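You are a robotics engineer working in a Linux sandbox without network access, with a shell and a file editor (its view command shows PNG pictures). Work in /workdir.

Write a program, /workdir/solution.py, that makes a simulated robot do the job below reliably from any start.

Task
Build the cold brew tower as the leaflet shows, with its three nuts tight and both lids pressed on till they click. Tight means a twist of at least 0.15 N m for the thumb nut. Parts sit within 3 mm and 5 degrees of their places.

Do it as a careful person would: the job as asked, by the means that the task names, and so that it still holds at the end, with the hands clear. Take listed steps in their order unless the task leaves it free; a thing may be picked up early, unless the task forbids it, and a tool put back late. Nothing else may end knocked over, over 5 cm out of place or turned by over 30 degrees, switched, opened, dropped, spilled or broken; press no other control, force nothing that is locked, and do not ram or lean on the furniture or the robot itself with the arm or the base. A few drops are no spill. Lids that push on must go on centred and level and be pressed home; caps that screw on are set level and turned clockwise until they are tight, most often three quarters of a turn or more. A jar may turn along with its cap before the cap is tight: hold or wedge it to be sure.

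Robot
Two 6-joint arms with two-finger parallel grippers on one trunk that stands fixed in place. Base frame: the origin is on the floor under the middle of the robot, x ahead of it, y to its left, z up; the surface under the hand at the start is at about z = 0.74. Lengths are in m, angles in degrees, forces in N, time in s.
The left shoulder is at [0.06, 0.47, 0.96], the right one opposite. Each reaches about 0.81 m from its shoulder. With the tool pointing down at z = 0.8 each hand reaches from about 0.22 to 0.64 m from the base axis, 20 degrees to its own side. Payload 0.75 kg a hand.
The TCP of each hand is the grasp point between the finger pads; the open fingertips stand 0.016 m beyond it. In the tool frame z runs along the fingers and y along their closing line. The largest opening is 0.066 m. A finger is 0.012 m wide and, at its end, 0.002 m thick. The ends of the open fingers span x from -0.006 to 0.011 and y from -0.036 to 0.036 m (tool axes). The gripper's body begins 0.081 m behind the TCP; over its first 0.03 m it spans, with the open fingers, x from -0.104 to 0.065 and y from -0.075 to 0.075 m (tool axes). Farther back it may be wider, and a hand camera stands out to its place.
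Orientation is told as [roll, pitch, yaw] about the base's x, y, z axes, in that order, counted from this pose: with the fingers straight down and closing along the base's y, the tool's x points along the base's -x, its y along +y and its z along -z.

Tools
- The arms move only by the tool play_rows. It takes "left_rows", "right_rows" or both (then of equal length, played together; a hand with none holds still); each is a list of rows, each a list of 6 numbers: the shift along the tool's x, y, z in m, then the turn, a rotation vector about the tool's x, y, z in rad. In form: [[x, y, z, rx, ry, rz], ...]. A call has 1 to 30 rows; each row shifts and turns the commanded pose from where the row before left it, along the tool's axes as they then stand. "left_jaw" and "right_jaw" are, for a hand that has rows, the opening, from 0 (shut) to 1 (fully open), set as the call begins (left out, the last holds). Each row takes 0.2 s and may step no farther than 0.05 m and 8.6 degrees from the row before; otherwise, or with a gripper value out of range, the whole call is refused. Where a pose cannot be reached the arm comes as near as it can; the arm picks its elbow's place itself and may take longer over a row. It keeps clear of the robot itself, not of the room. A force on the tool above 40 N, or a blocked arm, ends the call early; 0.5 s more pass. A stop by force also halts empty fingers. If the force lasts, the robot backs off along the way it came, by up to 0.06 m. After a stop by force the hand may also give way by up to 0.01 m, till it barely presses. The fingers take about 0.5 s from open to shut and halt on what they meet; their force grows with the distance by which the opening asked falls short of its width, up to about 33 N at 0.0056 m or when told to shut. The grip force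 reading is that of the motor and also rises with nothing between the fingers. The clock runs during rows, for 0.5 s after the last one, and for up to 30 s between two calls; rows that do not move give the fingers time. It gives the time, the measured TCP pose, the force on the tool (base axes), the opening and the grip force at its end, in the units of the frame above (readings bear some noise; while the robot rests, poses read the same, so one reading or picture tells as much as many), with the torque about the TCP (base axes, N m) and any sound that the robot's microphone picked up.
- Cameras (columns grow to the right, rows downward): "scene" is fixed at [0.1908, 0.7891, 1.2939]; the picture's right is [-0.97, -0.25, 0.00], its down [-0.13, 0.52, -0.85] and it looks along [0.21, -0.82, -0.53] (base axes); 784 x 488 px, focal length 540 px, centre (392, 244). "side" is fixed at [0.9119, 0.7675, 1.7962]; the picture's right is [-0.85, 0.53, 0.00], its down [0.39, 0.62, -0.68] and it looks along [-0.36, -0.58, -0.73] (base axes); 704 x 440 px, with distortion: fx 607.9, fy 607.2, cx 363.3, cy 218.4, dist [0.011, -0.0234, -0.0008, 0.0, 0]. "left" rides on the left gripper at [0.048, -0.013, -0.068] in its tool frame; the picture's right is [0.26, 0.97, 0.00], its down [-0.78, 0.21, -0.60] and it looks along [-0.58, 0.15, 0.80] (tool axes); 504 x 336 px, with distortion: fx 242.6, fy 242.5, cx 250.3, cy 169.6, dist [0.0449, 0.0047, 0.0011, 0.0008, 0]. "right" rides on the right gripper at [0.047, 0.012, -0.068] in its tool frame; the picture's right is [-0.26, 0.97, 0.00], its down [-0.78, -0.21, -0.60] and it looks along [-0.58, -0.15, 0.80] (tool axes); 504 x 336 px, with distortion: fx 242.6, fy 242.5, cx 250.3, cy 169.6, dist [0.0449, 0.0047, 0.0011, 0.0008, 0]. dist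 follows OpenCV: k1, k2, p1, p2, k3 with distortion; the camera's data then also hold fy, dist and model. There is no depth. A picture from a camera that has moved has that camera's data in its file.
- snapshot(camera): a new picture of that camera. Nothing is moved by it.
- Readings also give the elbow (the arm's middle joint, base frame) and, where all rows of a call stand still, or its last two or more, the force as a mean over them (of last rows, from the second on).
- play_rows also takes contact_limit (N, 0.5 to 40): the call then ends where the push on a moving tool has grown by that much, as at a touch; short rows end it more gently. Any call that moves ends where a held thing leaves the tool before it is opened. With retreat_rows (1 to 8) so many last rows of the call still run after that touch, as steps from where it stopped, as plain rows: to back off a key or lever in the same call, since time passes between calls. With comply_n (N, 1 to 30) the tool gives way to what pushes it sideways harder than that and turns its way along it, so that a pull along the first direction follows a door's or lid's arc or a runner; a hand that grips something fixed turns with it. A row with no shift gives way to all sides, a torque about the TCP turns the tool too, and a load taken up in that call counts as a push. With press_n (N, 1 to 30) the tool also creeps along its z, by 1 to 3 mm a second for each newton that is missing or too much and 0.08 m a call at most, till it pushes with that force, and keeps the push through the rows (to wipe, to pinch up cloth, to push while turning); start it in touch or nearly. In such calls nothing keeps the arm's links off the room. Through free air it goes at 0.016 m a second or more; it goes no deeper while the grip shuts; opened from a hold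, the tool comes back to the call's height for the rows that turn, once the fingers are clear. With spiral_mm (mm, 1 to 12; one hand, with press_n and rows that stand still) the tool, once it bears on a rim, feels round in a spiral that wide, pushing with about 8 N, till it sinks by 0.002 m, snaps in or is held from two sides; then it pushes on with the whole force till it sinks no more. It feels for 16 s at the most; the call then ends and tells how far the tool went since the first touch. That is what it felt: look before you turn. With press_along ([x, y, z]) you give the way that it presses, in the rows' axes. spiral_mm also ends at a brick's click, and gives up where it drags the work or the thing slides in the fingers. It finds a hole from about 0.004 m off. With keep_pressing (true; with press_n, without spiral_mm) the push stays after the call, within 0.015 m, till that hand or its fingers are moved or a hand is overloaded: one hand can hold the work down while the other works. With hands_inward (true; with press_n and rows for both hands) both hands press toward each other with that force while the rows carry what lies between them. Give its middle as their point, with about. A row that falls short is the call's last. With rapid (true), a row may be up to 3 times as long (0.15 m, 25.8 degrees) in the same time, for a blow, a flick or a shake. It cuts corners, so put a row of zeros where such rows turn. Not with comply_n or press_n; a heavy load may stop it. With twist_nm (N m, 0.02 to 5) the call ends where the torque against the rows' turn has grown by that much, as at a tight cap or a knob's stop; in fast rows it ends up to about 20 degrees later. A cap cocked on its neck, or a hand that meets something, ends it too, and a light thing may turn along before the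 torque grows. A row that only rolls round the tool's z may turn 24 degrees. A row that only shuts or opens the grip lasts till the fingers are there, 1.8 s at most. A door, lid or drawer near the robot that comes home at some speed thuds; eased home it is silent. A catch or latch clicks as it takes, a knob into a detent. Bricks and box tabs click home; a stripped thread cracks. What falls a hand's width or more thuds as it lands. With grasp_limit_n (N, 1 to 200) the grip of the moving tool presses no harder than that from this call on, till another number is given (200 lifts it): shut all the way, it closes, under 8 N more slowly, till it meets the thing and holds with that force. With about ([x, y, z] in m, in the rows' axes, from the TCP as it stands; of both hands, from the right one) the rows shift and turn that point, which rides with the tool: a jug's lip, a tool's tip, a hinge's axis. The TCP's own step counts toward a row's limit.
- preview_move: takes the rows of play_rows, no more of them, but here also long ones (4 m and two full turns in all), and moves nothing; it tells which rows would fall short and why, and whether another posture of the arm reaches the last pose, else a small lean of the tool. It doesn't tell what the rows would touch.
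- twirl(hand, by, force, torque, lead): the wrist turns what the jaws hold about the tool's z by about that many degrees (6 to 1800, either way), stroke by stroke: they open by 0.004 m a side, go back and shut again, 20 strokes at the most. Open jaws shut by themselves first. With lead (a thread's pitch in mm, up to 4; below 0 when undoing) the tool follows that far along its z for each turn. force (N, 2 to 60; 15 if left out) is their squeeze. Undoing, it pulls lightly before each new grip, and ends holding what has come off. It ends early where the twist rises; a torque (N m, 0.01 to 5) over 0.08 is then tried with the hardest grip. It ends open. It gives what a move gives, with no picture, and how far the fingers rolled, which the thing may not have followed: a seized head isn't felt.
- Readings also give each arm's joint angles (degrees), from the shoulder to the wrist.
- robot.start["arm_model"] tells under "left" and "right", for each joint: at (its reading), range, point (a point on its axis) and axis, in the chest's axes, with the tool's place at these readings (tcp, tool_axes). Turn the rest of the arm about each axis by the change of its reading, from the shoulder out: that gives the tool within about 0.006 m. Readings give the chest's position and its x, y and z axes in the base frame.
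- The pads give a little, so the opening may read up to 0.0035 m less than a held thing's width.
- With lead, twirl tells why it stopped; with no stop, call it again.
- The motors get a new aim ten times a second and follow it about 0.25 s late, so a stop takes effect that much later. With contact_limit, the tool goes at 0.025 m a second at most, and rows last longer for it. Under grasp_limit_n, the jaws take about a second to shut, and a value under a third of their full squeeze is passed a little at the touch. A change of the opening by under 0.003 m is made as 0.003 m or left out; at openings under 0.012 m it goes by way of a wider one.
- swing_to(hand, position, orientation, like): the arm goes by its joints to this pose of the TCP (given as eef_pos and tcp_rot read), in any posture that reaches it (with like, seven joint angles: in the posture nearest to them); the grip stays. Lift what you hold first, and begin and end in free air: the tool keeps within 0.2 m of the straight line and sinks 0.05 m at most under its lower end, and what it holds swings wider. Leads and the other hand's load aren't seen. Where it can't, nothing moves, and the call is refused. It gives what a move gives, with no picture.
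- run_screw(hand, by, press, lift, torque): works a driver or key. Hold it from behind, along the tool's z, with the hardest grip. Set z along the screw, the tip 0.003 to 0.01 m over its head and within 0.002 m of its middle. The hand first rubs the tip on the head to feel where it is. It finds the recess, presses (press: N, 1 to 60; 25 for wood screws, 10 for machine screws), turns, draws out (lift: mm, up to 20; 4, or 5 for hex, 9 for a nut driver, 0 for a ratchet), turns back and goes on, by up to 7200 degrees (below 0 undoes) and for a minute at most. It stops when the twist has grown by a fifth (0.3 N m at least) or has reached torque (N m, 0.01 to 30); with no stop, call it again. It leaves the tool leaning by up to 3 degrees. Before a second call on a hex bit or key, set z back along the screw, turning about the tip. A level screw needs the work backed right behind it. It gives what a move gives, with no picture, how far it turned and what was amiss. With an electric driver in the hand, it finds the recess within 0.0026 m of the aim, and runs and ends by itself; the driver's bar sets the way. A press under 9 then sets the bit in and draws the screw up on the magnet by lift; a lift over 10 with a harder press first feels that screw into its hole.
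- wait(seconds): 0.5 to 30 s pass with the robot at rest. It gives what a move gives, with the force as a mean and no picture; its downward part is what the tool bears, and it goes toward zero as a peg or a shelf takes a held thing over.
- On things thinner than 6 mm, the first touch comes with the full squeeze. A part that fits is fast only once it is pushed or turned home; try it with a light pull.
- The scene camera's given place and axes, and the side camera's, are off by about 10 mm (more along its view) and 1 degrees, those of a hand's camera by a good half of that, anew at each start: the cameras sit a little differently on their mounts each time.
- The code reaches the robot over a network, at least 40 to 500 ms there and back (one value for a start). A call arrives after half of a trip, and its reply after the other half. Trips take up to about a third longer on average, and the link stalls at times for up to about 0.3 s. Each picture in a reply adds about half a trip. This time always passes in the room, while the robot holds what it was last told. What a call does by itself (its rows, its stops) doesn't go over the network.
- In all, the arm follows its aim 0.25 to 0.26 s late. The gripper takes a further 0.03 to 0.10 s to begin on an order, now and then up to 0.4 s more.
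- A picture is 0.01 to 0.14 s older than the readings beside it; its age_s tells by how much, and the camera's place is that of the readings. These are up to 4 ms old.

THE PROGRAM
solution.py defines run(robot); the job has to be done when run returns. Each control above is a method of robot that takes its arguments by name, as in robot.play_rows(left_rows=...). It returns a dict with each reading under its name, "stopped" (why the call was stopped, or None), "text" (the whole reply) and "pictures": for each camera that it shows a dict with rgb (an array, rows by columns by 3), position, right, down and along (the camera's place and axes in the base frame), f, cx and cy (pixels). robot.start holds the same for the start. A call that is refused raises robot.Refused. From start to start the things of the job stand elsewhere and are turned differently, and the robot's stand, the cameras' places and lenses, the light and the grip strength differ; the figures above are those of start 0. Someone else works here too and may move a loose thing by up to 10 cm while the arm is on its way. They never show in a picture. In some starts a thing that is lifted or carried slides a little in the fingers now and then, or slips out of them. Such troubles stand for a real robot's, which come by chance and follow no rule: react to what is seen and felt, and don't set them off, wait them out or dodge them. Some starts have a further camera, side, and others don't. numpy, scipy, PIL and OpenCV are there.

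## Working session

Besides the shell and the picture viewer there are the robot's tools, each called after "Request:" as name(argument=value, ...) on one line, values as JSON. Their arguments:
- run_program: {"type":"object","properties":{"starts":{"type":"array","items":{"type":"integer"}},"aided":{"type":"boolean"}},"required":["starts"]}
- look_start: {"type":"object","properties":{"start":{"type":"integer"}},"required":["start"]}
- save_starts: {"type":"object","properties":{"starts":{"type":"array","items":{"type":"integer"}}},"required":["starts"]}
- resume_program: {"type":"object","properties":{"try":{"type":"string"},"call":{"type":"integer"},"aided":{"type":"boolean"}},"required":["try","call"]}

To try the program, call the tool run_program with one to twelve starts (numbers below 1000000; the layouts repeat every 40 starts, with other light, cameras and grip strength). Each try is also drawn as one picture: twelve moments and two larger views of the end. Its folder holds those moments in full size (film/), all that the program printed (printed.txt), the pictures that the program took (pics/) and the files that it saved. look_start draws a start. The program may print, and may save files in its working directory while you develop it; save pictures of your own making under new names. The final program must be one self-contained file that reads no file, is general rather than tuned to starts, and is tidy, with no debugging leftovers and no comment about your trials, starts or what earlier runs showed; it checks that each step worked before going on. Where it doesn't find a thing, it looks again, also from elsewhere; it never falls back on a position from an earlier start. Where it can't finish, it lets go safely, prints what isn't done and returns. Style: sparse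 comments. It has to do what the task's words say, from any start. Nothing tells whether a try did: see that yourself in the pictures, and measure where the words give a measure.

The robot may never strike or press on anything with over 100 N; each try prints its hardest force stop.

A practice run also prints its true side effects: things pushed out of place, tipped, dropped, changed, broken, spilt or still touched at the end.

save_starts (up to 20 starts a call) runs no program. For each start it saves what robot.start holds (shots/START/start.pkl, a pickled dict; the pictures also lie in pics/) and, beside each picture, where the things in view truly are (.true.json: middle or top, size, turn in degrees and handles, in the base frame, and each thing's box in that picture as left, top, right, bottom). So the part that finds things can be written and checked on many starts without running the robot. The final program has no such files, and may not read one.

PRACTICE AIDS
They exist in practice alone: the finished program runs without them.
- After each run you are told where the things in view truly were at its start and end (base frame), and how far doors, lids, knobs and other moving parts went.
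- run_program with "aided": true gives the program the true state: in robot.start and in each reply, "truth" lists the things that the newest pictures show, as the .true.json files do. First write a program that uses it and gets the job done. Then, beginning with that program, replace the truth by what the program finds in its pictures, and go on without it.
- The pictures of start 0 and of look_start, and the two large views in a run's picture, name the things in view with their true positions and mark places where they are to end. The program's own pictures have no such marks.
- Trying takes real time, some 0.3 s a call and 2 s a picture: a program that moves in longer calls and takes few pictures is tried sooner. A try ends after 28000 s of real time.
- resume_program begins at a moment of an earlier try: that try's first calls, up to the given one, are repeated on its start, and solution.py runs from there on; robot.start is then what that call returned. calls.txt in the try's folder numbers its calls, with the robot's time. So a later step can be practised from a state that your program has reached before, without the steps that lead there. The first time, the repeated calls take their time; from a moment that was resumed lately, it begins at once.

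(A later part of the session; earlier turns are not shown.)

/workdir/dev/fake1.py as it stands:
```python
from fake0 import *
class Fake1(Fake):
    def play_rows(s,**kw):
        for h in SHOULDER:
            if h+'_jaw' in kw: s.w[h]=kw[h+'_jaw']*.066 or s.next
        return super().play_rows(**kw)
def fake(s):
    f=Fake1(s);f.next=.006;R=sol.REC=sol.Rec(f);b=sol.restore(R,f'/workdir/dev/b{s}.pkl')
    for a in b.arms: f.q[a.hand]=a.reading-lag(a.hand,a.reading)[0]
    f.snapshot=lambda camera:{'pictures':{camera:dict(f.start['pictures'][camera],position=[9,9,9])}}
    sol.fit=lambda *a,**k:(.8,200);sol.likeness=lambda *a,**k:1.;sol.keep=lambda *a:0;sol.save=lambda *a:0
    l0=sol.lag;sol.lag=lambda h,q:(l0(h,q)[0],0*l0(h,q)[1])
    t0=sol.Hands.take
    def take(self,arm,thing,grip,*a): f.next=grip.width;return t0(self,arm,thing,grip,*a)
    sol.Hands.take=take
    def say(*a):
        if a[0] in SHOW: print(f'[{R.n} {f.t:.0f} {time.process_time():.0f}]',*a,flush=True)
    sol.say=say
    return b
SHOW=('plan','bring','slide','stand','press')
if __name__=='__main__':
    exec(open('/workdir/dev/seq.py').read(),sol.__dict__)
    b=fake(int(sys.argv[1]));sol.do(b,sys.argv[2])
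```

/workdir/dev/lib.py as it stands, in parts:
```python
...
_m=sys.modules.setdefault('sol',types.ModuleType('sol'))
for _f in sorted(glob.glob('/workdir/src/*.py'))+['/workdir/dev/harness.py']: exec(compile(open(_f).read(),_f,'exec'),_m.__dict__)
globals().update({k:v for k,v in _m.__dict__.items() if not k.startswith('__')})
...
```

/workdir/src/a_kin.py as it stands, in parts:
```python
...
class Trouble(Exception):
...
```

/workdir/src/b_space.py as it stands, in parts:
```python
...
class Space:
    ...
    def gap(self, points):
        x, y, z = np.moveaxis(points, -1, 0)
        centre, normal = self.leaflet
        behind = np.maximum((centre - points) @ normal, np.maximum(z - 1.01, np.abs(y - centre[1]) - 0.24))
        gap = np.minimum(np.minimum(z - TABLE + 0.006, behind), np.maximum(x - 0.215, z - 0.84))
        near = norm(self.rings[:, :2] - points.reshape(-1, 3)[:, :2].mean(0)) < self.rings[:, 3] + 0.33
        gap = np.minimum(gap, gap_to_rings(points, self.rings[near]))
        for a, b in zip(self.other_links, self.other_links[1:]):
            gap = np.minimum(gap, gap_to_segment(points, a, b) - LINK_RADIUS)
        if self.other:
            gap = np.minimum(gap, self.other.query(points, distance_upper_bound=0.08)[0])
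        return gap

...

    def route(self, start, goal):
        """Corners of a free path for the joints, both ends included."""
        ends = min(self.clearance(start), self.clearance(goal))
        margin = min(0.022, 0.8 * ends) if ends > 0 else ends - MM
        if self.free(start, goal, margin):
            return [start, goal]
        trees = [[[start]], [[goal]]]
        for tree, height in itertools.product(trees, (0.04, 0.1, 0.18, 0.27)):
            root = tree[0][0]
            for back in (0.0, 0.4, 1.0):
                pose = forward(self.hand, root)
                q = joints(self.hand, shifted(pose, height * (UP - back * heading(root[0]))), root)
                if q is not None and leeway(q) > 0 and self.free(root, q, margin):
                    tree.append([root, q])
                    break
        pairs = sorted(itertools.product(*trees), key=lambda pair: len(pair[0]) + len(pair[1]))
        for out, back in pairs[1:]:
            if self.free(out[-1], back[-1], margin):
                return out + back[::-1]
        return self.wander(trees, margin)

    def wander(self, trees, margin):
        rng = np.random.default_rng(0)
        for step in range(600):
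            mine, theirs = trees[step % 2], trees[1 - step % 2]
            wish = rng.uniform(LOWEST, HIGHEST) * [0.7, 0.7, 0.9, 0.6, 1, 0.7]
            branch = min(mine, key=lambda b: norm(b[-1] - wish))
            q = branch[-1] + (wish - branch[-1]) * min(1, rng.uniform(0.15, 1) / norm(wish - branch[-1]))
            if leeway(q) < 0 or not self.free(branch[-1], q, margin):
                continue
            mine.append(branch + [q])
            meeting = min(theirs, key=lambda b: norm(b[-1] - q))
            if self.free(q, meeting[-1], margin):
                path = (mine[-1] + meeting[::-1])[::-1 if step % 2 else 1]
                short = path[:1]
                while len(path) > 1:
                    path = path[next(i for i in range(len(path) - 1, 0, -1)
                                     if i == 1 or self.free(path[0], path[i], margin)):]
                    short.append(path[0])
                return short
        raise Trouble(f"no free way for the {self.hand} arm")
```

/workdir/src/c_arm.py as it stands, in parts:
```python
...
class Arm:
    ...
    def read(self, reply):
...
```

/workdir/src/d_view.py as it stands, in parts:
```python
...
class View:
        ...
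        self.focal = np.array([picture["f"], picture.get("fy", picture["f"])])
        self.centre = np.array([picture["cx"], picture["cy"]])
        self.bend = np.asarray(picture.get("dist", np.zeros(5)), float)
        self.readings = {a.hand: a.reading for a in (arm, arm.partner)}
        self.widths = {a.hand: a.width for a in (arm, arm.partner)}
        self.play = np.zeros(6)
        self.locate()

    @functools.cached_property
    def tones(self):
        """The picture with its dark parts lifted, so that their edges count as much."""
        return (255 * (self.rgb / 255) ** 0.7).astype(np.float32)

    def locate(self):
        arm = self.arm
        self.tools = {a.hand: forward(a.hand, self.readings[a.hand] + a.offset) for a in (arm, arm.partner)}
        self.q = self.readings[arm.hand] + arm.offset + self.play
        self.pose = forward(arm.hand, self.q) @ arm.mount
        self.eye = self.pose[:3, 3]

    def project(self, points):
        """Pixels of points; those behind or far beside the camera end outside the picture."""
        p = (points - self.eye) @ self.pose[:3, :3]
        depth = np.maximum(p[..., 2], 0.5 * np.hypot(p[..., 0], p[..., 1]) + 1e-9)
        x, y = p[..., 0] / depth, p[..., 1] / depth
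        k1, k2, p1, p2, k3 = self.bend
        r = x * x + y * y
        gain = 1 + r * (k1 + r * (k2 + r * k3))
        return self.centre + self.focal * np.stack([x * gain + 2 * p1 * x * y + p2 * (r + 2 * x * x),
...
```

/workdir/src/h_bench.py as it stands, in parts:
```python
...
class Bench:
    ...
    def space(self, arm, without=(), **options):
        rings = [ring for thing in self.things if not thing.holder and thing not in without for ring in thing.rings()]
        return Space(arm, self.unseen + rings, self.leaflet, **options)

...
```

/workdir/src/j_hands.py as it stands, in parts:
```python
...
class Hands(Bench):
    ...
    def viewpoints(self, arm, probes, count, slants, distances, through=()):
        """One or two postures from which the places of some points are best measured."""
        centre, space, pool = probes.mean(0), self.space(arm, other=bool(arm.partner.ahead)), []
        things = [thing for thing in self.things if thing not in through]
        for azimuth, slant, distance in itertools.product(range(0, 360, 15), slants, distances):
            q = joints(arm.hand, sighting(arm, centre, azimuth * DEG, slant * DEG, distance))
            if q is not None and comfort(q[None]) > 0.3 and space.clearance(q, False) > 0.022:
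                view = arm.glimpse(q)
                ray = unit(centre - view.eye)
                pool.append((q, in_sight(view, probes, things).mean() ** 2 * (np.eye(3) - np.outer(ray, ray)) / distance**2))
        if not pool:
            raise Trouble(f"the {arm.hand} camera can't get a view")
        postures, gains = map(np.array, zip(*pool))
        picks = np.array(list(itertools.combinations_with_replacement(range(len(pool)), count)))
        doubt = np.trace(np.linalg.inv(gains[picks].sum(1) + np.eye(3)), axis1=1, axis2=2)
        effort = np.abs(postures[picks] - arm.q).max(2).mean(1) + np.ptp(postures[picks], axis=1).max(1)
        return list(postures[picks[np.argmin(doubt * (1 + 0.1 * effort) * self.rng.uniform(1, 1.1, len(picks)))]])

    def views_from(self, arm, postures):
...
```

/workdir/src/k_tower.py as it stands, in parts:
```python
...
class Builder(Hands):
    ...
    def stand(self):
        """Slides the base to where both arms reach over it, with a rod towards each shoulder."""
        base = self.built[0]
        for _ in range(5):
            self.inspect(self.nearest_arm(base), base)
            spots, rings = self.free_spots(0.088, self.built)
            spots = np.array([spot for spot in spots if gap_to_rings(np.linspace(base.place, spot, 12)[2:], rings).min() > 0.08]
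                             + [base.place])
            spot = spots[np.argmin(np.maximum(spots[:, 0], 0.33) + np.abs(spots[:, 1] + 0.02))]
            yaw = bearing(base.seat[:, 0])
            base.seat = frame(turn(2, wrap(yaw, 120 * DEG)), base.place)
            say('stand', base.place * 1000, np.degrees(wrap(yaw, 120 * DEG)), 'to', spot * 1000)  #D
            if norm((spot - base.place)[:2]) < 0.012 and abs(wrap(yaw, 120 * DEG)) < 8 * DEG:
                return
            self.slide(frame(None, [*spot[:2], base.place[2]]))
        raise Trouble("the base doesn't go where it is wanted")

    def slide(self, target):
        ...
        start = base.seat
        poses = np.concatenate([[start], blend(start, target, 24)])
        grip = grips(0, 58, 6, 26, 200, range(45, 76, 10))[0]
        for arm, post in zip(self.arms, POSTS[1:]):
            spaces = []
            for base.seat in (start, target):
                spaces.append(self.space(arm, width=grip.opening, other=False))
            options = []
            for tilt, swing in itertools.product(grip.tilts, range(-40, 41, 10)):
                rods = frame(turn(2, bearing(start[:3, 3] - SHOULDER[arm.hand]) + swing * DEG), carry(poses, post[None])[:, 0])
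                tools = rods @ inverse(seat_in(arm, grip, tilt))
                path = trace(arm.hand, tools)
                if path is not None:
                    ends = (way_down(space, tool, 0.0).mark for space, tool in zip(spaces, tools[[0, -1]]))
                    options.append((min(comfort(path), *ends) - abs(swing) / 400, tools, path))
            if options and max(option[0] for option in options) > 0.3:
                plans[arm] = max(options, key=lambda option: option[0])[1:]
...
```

View /workdir/pics/m.png

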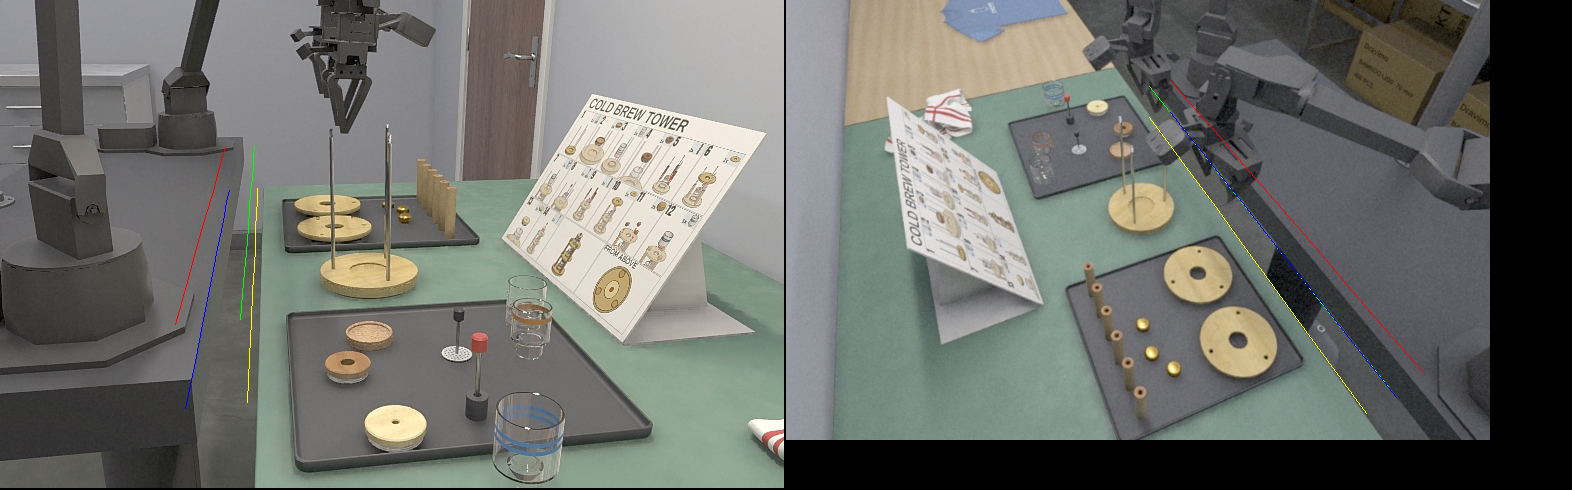

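```bash
cd /workdir; python3 - <<'E'
def sub(p,*pairs):
    p='/workdir/src/'+p;s=open(p).read()
    for a,b in pairs:
        assert a in s,a
        s=s.replace(a,b)
    open(p,'w').write(s)
sub('b_space.py',('x - 0.215','x - 0.19'),('def route(self, start, goal):','def route(self, start, goal, patience=600):'),('return self.wander(trees, margin)','return self.wander(trees, margin, patience)'),('def wander(self, trees, margin):','def wander(self, trees, margin, patience):'),('for step in range(600):','for step in range(patience):'))
sub('j_hands.py',('''        return list(postures[picks[np.argmin(doubt * (1 + 0.1 * effort) * self.rng.uniform(1, 1.1, len(picks)))]])
''','''
        @functools.cache
        def reachable(index):
            try:
                return bool(space.route(arm.q, postures[index], 0))
            except Trouble:
                return False

        for pick in picks[np.argsort(doubt * (1 + 0.1 * effort) * self.rng.uniform(1, 1.1, len(picks)))]:
            if all(map(reachable, pick)):
                return list(postures[pick])
        raise Trouble(f"the {arm.hand} camera can't get a view")
'''),('''        if not pool:
            raise Trouble(f"the {arm.hand} camera can't get a view")
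        postures, gains = map(np.array, zip(*pool))
''','''        postures, gains = map(np.array, zip(*pool or [(arm.q, np.eye(3))]))
'''))
sub('k_tower.py',("np.maximum(spots[:, 0], 0.33) + np.abs(spots[:, 1] + 0.02)","np.abs(spots[:, :2] - [0.335, -0.02]).sum(1)"),("range(-40, 41, 10)","range(-60, 61, 10)"))
E
cat > dev/ed.py <<'E'
def sub(p,*pairs):
    p='/workdir/src/'+p;s=open(p).read()
    for a,b in pairs:
        assert s.count(a)==1,(s.count(a),a)
        s=s.replace(a,b)
    open(p,'w').write(s)
def between(p,a,b,new):
    p='/workdir/src/'+p;s=open(p).read();i=s.index(a);j=s.index(b,i) if b else len(s)
    open(p,'w').write(s[:i]+new+s[j:])
E
cd dev; ALL="stand coaster beaker brown low0 low1 low2 shelf0 cup filter high0 high1 high2 shelf1 tank pale needle"; (timeout 550 python3 fake1.py 7 "$ALL" > /tmp/o1 2>&1 & timeout 550 python3 fake1.py 14 "$ALL" > /tmp/o2 2>&1; wait); sed 's/np.float64//g' /tmp/o1 | tail -n +20 | cut -c1-120; sed 's/np.float64//g' /tmp/o2 | cut -c1-120
```

```text
[359 696 45] bring 1.23 [[76.0, 40.0, 49.0, -59.0, 104.0, 97.0], [76.0, 47.0, 65.0, -57.0, 92.0, 117.0]]
[384 750 50] plan filter [0.0, (1.24)] (0.0, 30, array([ 32.,  50.,  64., -19.,  90., 144.]))
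[393 761 50] bring 1.24 [[55.0, 16.0, 75.0, 3.0, 60.0, -5.0], [55.0, 21.0, 92.0, 4.0, 38.0, -7.0]]
[422 821 54] plan sleeve [(1.26), 0.0] (0.0, 35, array([-29.,  48.,  64.,  38.,  68., -98.]))
[431 832 54] bring 1.26 [[-54.0, 28.0, 53.0, 0.0, 64.0, 0.0], [-54.0, 29.0, 75.0, 0.0, 41.0, 0.0]]
[458 884 58] plan sleeve [(1.25), 0.0] (0.0, 35, array([ -24.,   49.,   63.,   37.,   73., -103.]))
[467 895 58] bring 1.25 [[-58.0, 8.0, 82.0, -2.0, 55.0, 3.0], [-58.0, 13.0, 100.0, -2.0, 32.0, 4.0]]
[496 954 61] plan sleeve [(1.25), 0.0] (0.0, 35, array([ -19.,   50.,   60.,   36.,   77., -108.]))
[506 970 62] bring 1.25 [[-62.0, 27.0, 54.0, -2.0, 64.0, 4.0], [-62.0, 28.0, 76.0, -3.0, 41.0, 5.0]]
[534 1026 67] plan shelf [(1.34), 0.0] (0.042, 20, array([-16.,  35., 100., -16.,  60., 145.]))
[543 1037 67] bring 1.34 [[-58.0, 28.0, 63.0, 10.0, 71.0, -30.0], [-58.0, 29.0, 68.0, 10.0, 66.0, -31.0]]
[569 1087 70] plan tank [0.0, (1.35)] (0.0, 20, array([ 3., 38., 84.,  2., 38., -4.]))
[579 1101 70] bring 1.35 [[57.0, 23.0, 60.0, -1.0, 77.0, 3.0], [57.0, 23.0, 68.0, -1.0, 69.0, 3.0]]
[605 1156 74] plan pale lid [0.0, (0.52)] (0.0, 25, array([ 33.,  24., 127., -29.,  48., 146.]))
[616 1175 74] bring 0.52 [[56.0, 19.0, 67.0, -0.0, 69.0, 0.0], [56.0, 19.0, 72.0, -0.0, 64.0, 0.0]]
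[642 1224 79] press [(1.23), (1.27), (1.27), (1.27), (1.27), (1.26), (1.08)] 8.999999999999984
[672 1281 82] plan needle [0.0, (1.08)] (0.0, 70, array([ 10.,  27., 144.,   5., -61.,  -1.]))
[684 1300 82] bring 1.07 [[35.0, 34.0, 51.0, 70.0, 94.0, -86.0], [35.0, 35.0, 66.0, 70.0, 89.0, -101.0]]
[4 8 1] stand [ 388.86 -174.41  743.76] 52.337212901274626 to [ 335.   -125.    743.76]
[4 8 1] slide ['left', 'right']
[33 78 4] stand [ 335.   -125.    743.76] 0.0 to [ 335.   -125.    743.76]
[39 91 7] plan coaster [0.0, (0.57)] (0.0, 55, array([ 41.,  42., 108., -40.,  77., 157.]))
[49 109 7] bring 0.57 [[25.0, 26.0, 79.0, 48.0, 103.0, -118.0], [25.0, 49.0, 87.0, 47.0, 82.0, -141.0]]
[88 195 12] plan beaker [0.0, (1.25)] (0.0, 75, array([ 28.,  44., 115.,  52., -61., -17.]))
[100 214 12] bring 1.25 [[40.0, -11.0, 134.0, -59.0, -30.0, 48.0], [40.0, 33.0, 140.0, -27.0, -69.0, 3.0]]
[130 282 18] plan brown lid [0.0, (0.6)] (0.0155, 9, array([  4.,  16., 133., -10.,  38., 144.]))
[140 300 18] bring 0.6 [[53.0, 10.0, 85.0, 2.0, 76.0, -12.0], [53.0, 21.0, 104.0, 2.0, 46.0, -13.0]]
[166 357 24] press [(0.38), (0.65), (0.92), (0.19), (-0.01), (0.73), (0.98)] 10.99999999999986
[195 416 27] plan sleeve [0.0, (1.22)] (0.0, 35, array([ 41.,  56.,  48.,  11.,  43., -19.]))
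[205 430 27] bring 1.22 [[32.0, 26.0, 55.0, 35.0, 103.0, -93.0], [32.0, 35.0, 84.0, 37.0, 71.0, -115.0]]
[234 487 30] plan sleeve [(1.25), (1.02)] (0.0, 35, array([-39.,  48.,  63.,  -3.,  34.,   4.]))
[244 500 30] bring 1.25 [[-66.0, 27.0, 53.0, -0.0, 65.0, 0.0], [-66.0, 36.0, 83.0, -1.0, 26.0, 1.0]]
[275 563 33] plan sleeve [(1.05), 0.0] (0.0, 65, array([ -49.,   49.,   79.,   82.,   58., -121.]))
[284 574 33] bring 1.05 [[-81.0, 45.0, 38.0, 54.0, 57.0, -62.0], [-81.0, 57.0, 60.0, 81.0, 44.0, -103.0]]
[313 635 38] plan shelf [(1.25), (1.16)] (0.042, 50, array([-37.,  55.,  73., -59.,  62., 118.]))
[322 646 38] bring 1.25 [[-78.0, 49.0, 36.0, 49.0, 84.0, -79.0], [-78.0, 54.0, 52.0, 53.0, 70.0, -96.0]]
[348 697 43] plan cup [0.0, (1.27)] (0.0, 75, array([ 27.,  54.,  85., -73.,  85., 139.]))
[359 716 43] bring 1.3 [[40.0, -12.0, 134.0, -61.0, -29.0, 50.0], [40.0, 14.0, 142.0, -31.0, -54.0, 12.0]]
[390 783 48] plan filter [0.0, (1.23)] (0.0, 30, array([  -5.,   36.,   90.,   20.,   77., -146.]))
[399 793 48] bring 1.23 [[49.0, -3.0, 99.0, 7.0, 55.0, -13.0], [49.0, 4.0, 115.0, 10.0, 32.0, -19.0]]
[425 846 52] plan sleeve [(1.22), 0.0] (0.0, 55, array([ -45.,   49.,   72.,   62.,   66., -112.]))
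[434 857 52] bring 1.22 [[-56.0, 36.0, 48.0, -26.0, 46.0, 32.0], [-56.0, 39.0, 67.0, -42.0, 28.0, 52.0]]
[461 912 56] plan sleeve [(1.26), 0.0] (0.0, 35, array([-12.,  50.,  59., -36.,  78., 106.]))
[470 923 56] bring 1.26 [[-66.0, 27.0, 53.0, -0.0, 65.0, 0.0], [-66.0, 28.0, 76.0, -0.0, 41.0, 1.0]]
Traceback (most recent call last):
  File "/workdir/dev/fake1.py", line 23, in <module>
    b=fake(int(sys.argv[1]));sol.do(b,sys.argv[2])
                             ~~~~~~^^^^^^^^^^^^^^^
  File "<string>", line 20, in do
  File "<string>", line 16, in <lambda>
  File "/workdir/src/k_tower.py", line 120, in add
    arm = self.fetch(name, mate.pose @ frame(None, place))
  File "/workdir/src/k_tower.py", line 99, in fetch
    thing = min(self.named(name), key=lambda thing: norm(thing.place - target[:3, 3]))
ValueError: min() iterable argument is empty
```

```bash
cd /workdir; ls; wc -l src/* dev/*.py; cat src/a_kin.py src/b_space.py
```

```text
__pycache__
dev
pics
runs
shots
solution.py
src
start0
t_geo.py
t_list.py
   184 src/a_kin.py
   151 src/b_space.py
   173 src/c_arm.py
   277 src/d_view.py
    85 src/e_parts.py
   148 src/f_fit.py
   127 src/g_find.py
    82 src/h_bench.py
    70 src/i_grips.py
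   234 src/j_hands.py
   189 src/k_tower.py
    19 dev/a1.py
    16 dev/a2.py
     9 dev/a3.py
    16 dev/a4.py
     9 dev/a5.py
     7 dev/a6.py
    11 dev/a7.py
    41 dev/base.py
    22 dev/c1.py
    49 dev/c2.py
     4 dev/c3.py
     9 dev/c4.py
    16 dev/c5.py
    32 dev/cal0.py
    12 dev/chk1.py
     5 dev/d0.py
    48 dev/d1.py
    32 dev/d2.py
    25 dev/d3.py
    19 dev/d4.py
    57 dev/design.py
    10 dev/dry.py
     9 dev/ed.py
    39 dev/ex2.py
    49 dev/ex3.py
    41 dev/ex4.py
    32 dev/fake0.py
    23 dev/fake1.py
    17 dev/fr1.py
    33 dev/fr2.py
    11 dev/h1.py
    16 dev/h2.py
    23 dev/h3.py
    21 dev/h4.py
    13 dev/h5.py
     4 dev/h6.py
    58 dev/harness.py
    35 dev/kin.py
    19 dev/lib.py
    13 dev/m1.py
    17 dev/mont.py
    28 dev/p1.py
    12 dev/p2.py
    15 dev/plot.py
    23 dev/pre.py
    12 dev/prep.py
    21 dev/seq.py
    21 dev/sfm0.py
    28 dev/sfm1.py
    45 dev/sfm2.py
    52 dev/sfm3.py
    34 dev/sfm4.py
    27 dev/sfm5.py
    17 dev/t_cal.py
     5 dev/v1.py
    13 dev/v2.py
     9 dev/v3.py
    25 dev/v4.py
    34 dev/v5.py
    16 dev/v6.py
    11 dev/v7.py
    52 dev/x1.py
    20 dev/x2.py
    25 dev/x3.py
    38 dev/x4.py
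    12 dev/x5.py
    19 dev/x6.py
  3275 total
"""Builds the cold brew tower with two arms, guided by the hand cameras."""
import collections
import functools
import itertools

import cv2
import numpy as np
from scipy import ndimage, sparse
from scipy.spatial import ConvexHull, cKDTree
from scipy.spatial.transform import Rotation

MM = 0.001
DEG = np.pi / 180
UP = np.array([0.0, 0.0, 1.0])
TABLE, TRAY = 0.74, 0.745


class Trouble(Exception):
    pass


class Halted(Trouble):
    pass


# ---------------------------------------------------------------- kinematics

SHOULDER = {"left": np.array([0.06, 0.47, 0.96]), "right": np.array([0.06, -0.47, 0.96])}
SENSE = {"left": np.array([-1, 1, 1, -1, 1, -1.0]), "right": np.ones(6)}
UPPER_ARM, FOREARM, HAND = np.array([0.05955, 0.0, 0.3]), 0.3, 0.19974
LOWEST = np.radians([-110, -60, 22, -160, -80, -162])
HIGHEST = np.radians([110, 66, 160, 160, 119, 162])
DOWN = np.diag([-1.0, 1.0, -1.0])


def norm(v):
    return np.linalg.norm(v, axis=-1)


def unit(v):
    return v / norm(v)[..., None]


def turn(axis, angle):
    c, s = np.cos(angle), np.sin(angle)
    i, j = (axis + 1) % 3, (axis + 2) % 3
    m = np.zeros(np.shape(angle) + (3, 3))
    m[..., axis, axis] = 1
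    m[..., i, i], m[..., j, j], m[..., j, i], m[..., i, j] = c, c, s, -s
    return m


def from_rotvec(v):
    return Rotation.from_rotvec(v).as_matrix()


def to_rotvec(m):
    return Rotation.from_matrix(m).as_rotvec()


def frame(rotation=None, position=(0, 0, 0)):
    rotation = np.eye(3) if rotation is None else rotation
    t = np.zeros(np.broadcast_shapes(rotation.shape[:-2], np.shape(position)[:-1]) + (4, 4))
    t[..., :3, :3], t[..., :3, 3], t[..., 3, 3] = rotation, position, 1
    return t


def inverse(t):
    return np.linalg.inv(t)


def carry(t, points):
    return np.asarray(points) @ np.swapaxes(t[..., :3, :3], -1, -2) + (
        t[..., None, :3, 3] if t.ndim > 2 else t[:3, 3])


def shifted(t, shift):
    return frame(t[..., :3, :3], t[..., :3, 3] + shift)


def heading(angle):
    return np.array([np.cos(angle), np.sin(angle), 0.0])


def bearing(v):
    return np.arctan2(v[1], v[0])


def wrap(angle, period=2 * np.pi):
    return (angle + period / 2) % period - period / 2


def aim(azimuth, tilt, roll=0.0):
    """Tool axes with the fingers leaning by tilt from straight down towards azimuth."""
    return turn(2, azimuth) @ turn(1, -tilt) @ DOWN @ turn(2, roll)


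def links(hand, q):
    """The tool's pose, a point on each joint's axis, and the axes."""
    q = np.asarray(q)
    waist = turn(2, q[..., 0])
    upper = waist @ turn(1, q[..., 1])
    fore = upper @ turn(1, q[..., 2])
    rolled = fore @ turn(2, q[..., 3])
    tool = rolled @ turn(1, q[..., 4]) @ turn(2, q[..., 5])
    elbow = SHOULDER[hand] + upper @ UPPER_ARM
    wrist = elbow + FOREARM * fore[..., 2]
    shoulder = SHOULDER[hand] + 0 * elbow
    points = np.stack([shoulder, shoulder, elbow, wrist, wrist, wrist], -2)
    axes = np.stack([waist[..., 2], waist[..., 1], waist[..., 1], fore[..., 2], rolled[..., 1], tool[..., 2]], -2)
    return frame(tool, wrist + HAND * tool[..., 2]), points, axes


def forward(hand, q):
    return links(hand, q)[0]


def jacobian(hand, q, point=None):
    pose, points, axes = links(hand, q)
    point = pose[:3, 3] if point is None else point
    return np.hstack([np.cross(axes, point - points), axes]).T


def joints(hand, pose, like=None):
    """Elbow-up joint angles for a pose, the wrist as near to like as it gets; None out of reach."""
    r = pose[:3, :3]
    w = pose[:3, 3] - HAND * r[:, 2] - SHOULDER[hand]
    d, upper = norm(w), norm(UPPER_ARM)
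    if not 0.1 < d < upper + FOREARM:
        return None
    slope = np.arctan2(np.hypot(w[0], w[1]), w[2])
    q0 = bearing(w)
    q1 = slope - np.arccos((upper**2 + d * d - FOREARM**2) / (2 * upper * d)) - np.arctan2(UPPER_ARM[0], UPPER_ARM[2])
    q2 = slope + np.arccos((FOREARM**2 + d * d - upper**2) / (2 * FOREARM * d)) - q1
    m = (turn(2, q0) @ turn(1, q1 + q2)).T @ r
    near = 0.0 if like is None else like[3]
    q3 = near + wrap(np.arctan2(m[1, 2], m[0, 2]) - near, np.pi)
    m = turn(2, q3).T @ m
    q4 = np.arctan2(m[0, 2], m[2, 2])
    m = turn(1, q4).T @ m
    q5 = np.arctan2(m[1, 0], m[0, 0])
    return np.array([q0, q1, q2, q3, q4, q5 if like is None else like[5] + wrap(q5 - like[5])])


def gravity_torque(hand, q):
    pose, points, axes = links(hand, q)
    elbow, wrist, along = points[..., 2, :], points[..., 3, :], pose[..., :3, 2]
    masses = [(0.8, (SHOULDER[hand] + elbow) / 2, 2), (0.7, 0.39 * elbow + 0.61 * wrist, 3),
              (0.75, wrist + 0.084 * along, 5)]
    return sum(-9.81 * mass * np.cross(axes, centre[..., None, :] - points)[..., 2] * (np.arange(6) < count)
               for mass, centre, count in masses)


def blend(start, end, count):
    """Poses evenly spaced from start (left out) to end."""
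    t = np.arange(1, count + 1)[:, None] / count
    spin = to_rotvec(end[:3, :3] @ start[:3, :3].T)
    return frame(from_rotvec(t * spin) @ start[:3, :3], start[:3, 3] + t * (end[:3, 3] - start[:3, 3]))


def twisted(pose, twist):
    """A pose shifted and turned in its own axes."""
    return pose @ frame(from_rotvec(twist[3:]), twist[:3])


def apart(a, b):
    """Distance and angle between two poses."""
    return norm(a[..., :3, 3] - b[..., :3, 3]), norm(to_rotvec(a[..., :3, :3] @ np.swapaxes(b[..., :3, :3], -1, -2)))


def trace(hand, poses, like=None):
    """Joint angles through a row of poses; None if one is out of reach."""
    path = []
    for pose in poses:
        like = joints(hand, pose, like)
        if like is None:
            return None
        path.append(like)


def leeway(path):
    """The least angle between a path and the ends of the joints' travel."""
    return min((path - LOWEST).min(), (HIGHEST - path).min())


# ---------------------------------------------------------------- clearance

# Cross-sections (z, x from, x to, y from, y to) in mm, in the axes of the right tool.
FINGER = [(16, -2, 8.5, 0, 2), (0, -8, 13, 0, 10), (-20, -17, 20, 1, 19), (-40, -25, 27, 2, 25),
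          (-55, -30, 29, 3, 28), (-81, -21, 20, 3, 28)]
PALM = [[(-79, -26, 24, -75, 75), (-100, -30, 27, -75, 75), (-109, -30, 20, -75, 75)],
        [(-106, -40, 14, -20, 20), (-145, -43, 24, -27, 27), (-228, -30, 30, -32, 32)],
        [(-68, 55, 59, 4, 24), (-79, 44, 66, 4, 24), (-91, 48, 54, 4, 24)],
        [(-79, 20, 50, 8, 20), (-88, 20, 50, 8, 20)],
        [(-98, -110, -104, -23, 23), (-116, -121, -56, -23, 23), (-123, -123, -56, -23, 23), (-139, -92, -78, -23, 23)],
        [(-113, -70, -38, -16, 16), (-134, -70, -38, -16, 16)]]
FULLY_OPEN = 0.066
LINK_RADIUS = 0.04


def pieces(hand, width):
    half = width / MM / 2
    fingers = [[(z, x0, x1, side * (half + y0), side * (half + y1)) for z, x0, x1, y0, y1 in FINGER] for side in (1, -1)]
    mirror = np.array([1, 1, 1, 1, 1] if hand == "right" else [1, 1, 1, -1, -1])
    return [np.array(piece) * mirror * MM for piece in fingers + PALM]


def spaced(a, b, step):
    return np.linspace(a, b, int(np.ceil(np.max(np.abs(np.subtract(b, a))) / step)) + 1)


def skin(sections, step):
    points = []
    levels = np.vstack([spaced(a, b, step)[1:] for a, b in zip(sections, sections[1:])])
    for i, (z, x0, x1, y0, y1) in enumerate([sections[0], *levels]):
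        x, y = np.meshgrid(spaced(x0, x1, step), spaced(y0, y1, step))
        outside = np.ones(x.shape, bool)
        outside[1:-1, 1:-1] = i in (0, len(levels))
        points.append(np.column_stack([x[outside], y[outside], np.full(outside.sum(), z)]))
    return np.vstack(points)


@functools.lru_cache(None)
def hand_points(hand, width_mm, fine):
    steps = [0.005, 0.005, 0.009, 0.014, 0.008, 0.01, 0.009, 0.01] if fine else [0.02] * 8
    return np.vstack([skin(piece, step) for piece, step in zip(pieces(hand, width_mm * MM), steps)])


@functools.lru_cache(None)
def hand_planes(hand, width_mm):
    return [ConvexHull(skin(piece, 1.0)).equations for piece in pieces(hand, width_mm * MM)]


def gap_to_rings(points, rings):
    """Distance from points to upright rings, each (x, y, inner radius, outer radius, low, high)."""
    if not len(rings):
        return np.ones(points.shape[:-1])
    x, y, z = np.moveaxis(points.astype(np.float32), -1, 0)[..., None]
    cx, cy, inner, outer, low, high = np.asarray(rings, np.float32).T
    r = np.sqrt((x - cx) ** 2 + (y - cy) ** 2)
    return np.maximum(np.maximum(r - outer, inner - r), np.maximum(z - high, low - z)).min(-1)


def gap_to_segment(points, a, b):
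    t = np.clip((points - a) @ (b - a) / ((b - a) @ (b - a)), 0, 1)
    return norm(points - a - t[..., None] * (b - a))


class Space:
    """What one arm has to keep clear of, as things stand now."""

    def __init__(self, arm, rings, leaflet, width=None, load=True, other=True):
        self.hand, self.leaflet = arm.hand, leaflet
        self.rings = np.array([[*SHOULDER[h][:2], 0, 0.085, 0, 0.99] for h in SHOULDER] + list(rings))
        self.points = {fine: arm.points(fine, width, load) for fine in (True, False)}
        poses = np.array([arm.partner.pose, *arm.partner.ahead])
        self.other = other and cKDTree(carry(poses, arm.partner.points(True)).reshape(-1, 3))
        self.other_links = links(arm.partner.hand, arm.partner.q)[1][[0, 2, 3]]

    def gap(self, points):
        x, y, z = np.moveaxis(points, -1, 0)
        centre, normal = self.leaflet
        behind = np.maximum((centre - points) @ normal, np.maximum(z - 1.01, np.abs(y - centre[1]) - 0.24))
        gap = np.minimum(np.minimum(z - TABLE + 0.006, behind), np.maximum(x - 0.19, z - 0.84))
        near = norm(self.rings[:, :2] - points.reshape(-1, 3)[:, :2].mean(0)) < self.rings[:, 3] + 0.33
        gap = np.minimum(gap, gap_to_rings(points, self.rings[near]))
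        for a, b in zip(self.other_links, self.other_links[1:]):
            gap = np.minimum(gap, gap_to_segment(points, a, b) - LINK_RADIUS)
        if self.other:
            gap = np.minimum(gap, self.other.query(points, distance_upper_bound=0.08)[0])
        return gap

    def clearance(self, q, fine=True):
        tool, (shoulder, _, elbow, wrist, _, _), _ = links(self.hand, q)
        points = carry(tool, self.points[fine])
        forearm = self.gap(np.linspace(elbow, wrist, 10)).min() - LINK_RADIUS
        own = gap_to_segment(points, shoulder, elbow).min() - LINK_RADIUS
        return min(self.gap(points).min(), forearm, own)

    def free(self, a, b, margin):
        """Whether the joints can go straight from a to b."""
        lever = np.array([0.75, 0.75, 0.55, 0.2, 0.22, 0.12]) @ np.abs(b - a)
        t = 0.0
        while t < 1:
            q = a + t * (b - a)
            gap = self.clearance(q, False) - 0.012
            if gap < margin:
                gap = self.clearance(q)
            if gap < margin:
                return False
            t += max(min(gap, 0.06) - margin / 2, 0.008) / max(lever, 1e-6)
        return True

    def route(self, start, goal, patience=600):
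        """Corners of a free path for the joints, both ends included."""
        ends = min(self.clearance(start), self.clearance(goal))
        margin = min(0.022, 0.8 * ends) if ends > 0 else ends - MM
        if self.free(start, goal, margin):
            return [start, goal]
        trees = [[[start]], [[goal]]]
        for tree, height in itertools.product(trees, (0.04, 0.1, 0.18, 0.27)):
            root = tree[0][0]
            for back in (0.0, 0.4, 1.0):
                pose = forward(self.hand, root)
                q = joints(self.hand, shifted(pose, height * (UP - back * heading(root[0]))), root)
                if q is not None and leeway(q) > 0 and self.free(root, q, margin):
                    tree.append([root, q])
                    break
        pairs = sorted(itertools.product(*trees), key=lambda pair: len(pair[0]) + len(pair[1]))
        for out, back in pairs[1:]:
            if self.free(out[-1], back[-1], margin):
                return out + back[::-1]
        return self.wander(trees, margin, patience)

    def wander(self, trees, margin, patience):
        rng = np.random.default_rng(0)
        for step in range(patience):
            mine, theirs = trees[step % 2], trees[1 - step % 2]
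            wish = rng.uniform(LOWEST, HIGHEST) * [0.7, 0.7, 0.9, 0.6, 1, 0.7]
            branch = min(mine, key=lambda b: norm(b[-1] - wish))
            q = branch[-1] + (wish - branch[-1]) * min(1, rng.uniform(0.15, 1) / norm(wish - branch[-1]))
            if leeway(q) < 0 or not self.free(branch[-1], q, margin):
                continue
            mine.append(branch + [q])
            meeting = min(theirs, key=lambda b: norm(b[-1] - q))
            if self.free(q, meeting[-1], margin):
                path = (mine[-1] + meeting[::-1])[::-1 if step % 2 else 1]
                short = path[:1]
                while len(path) > 1:
                    path = path[next(i for i in range(len(path) - 1, 0, -1)
                                     if i == 1 or self.free(path[0], path[i], margin)):]
                    short.append(path[0])
                return short
        raise Trouble(f"no free way for the {self.hand} arm")
```

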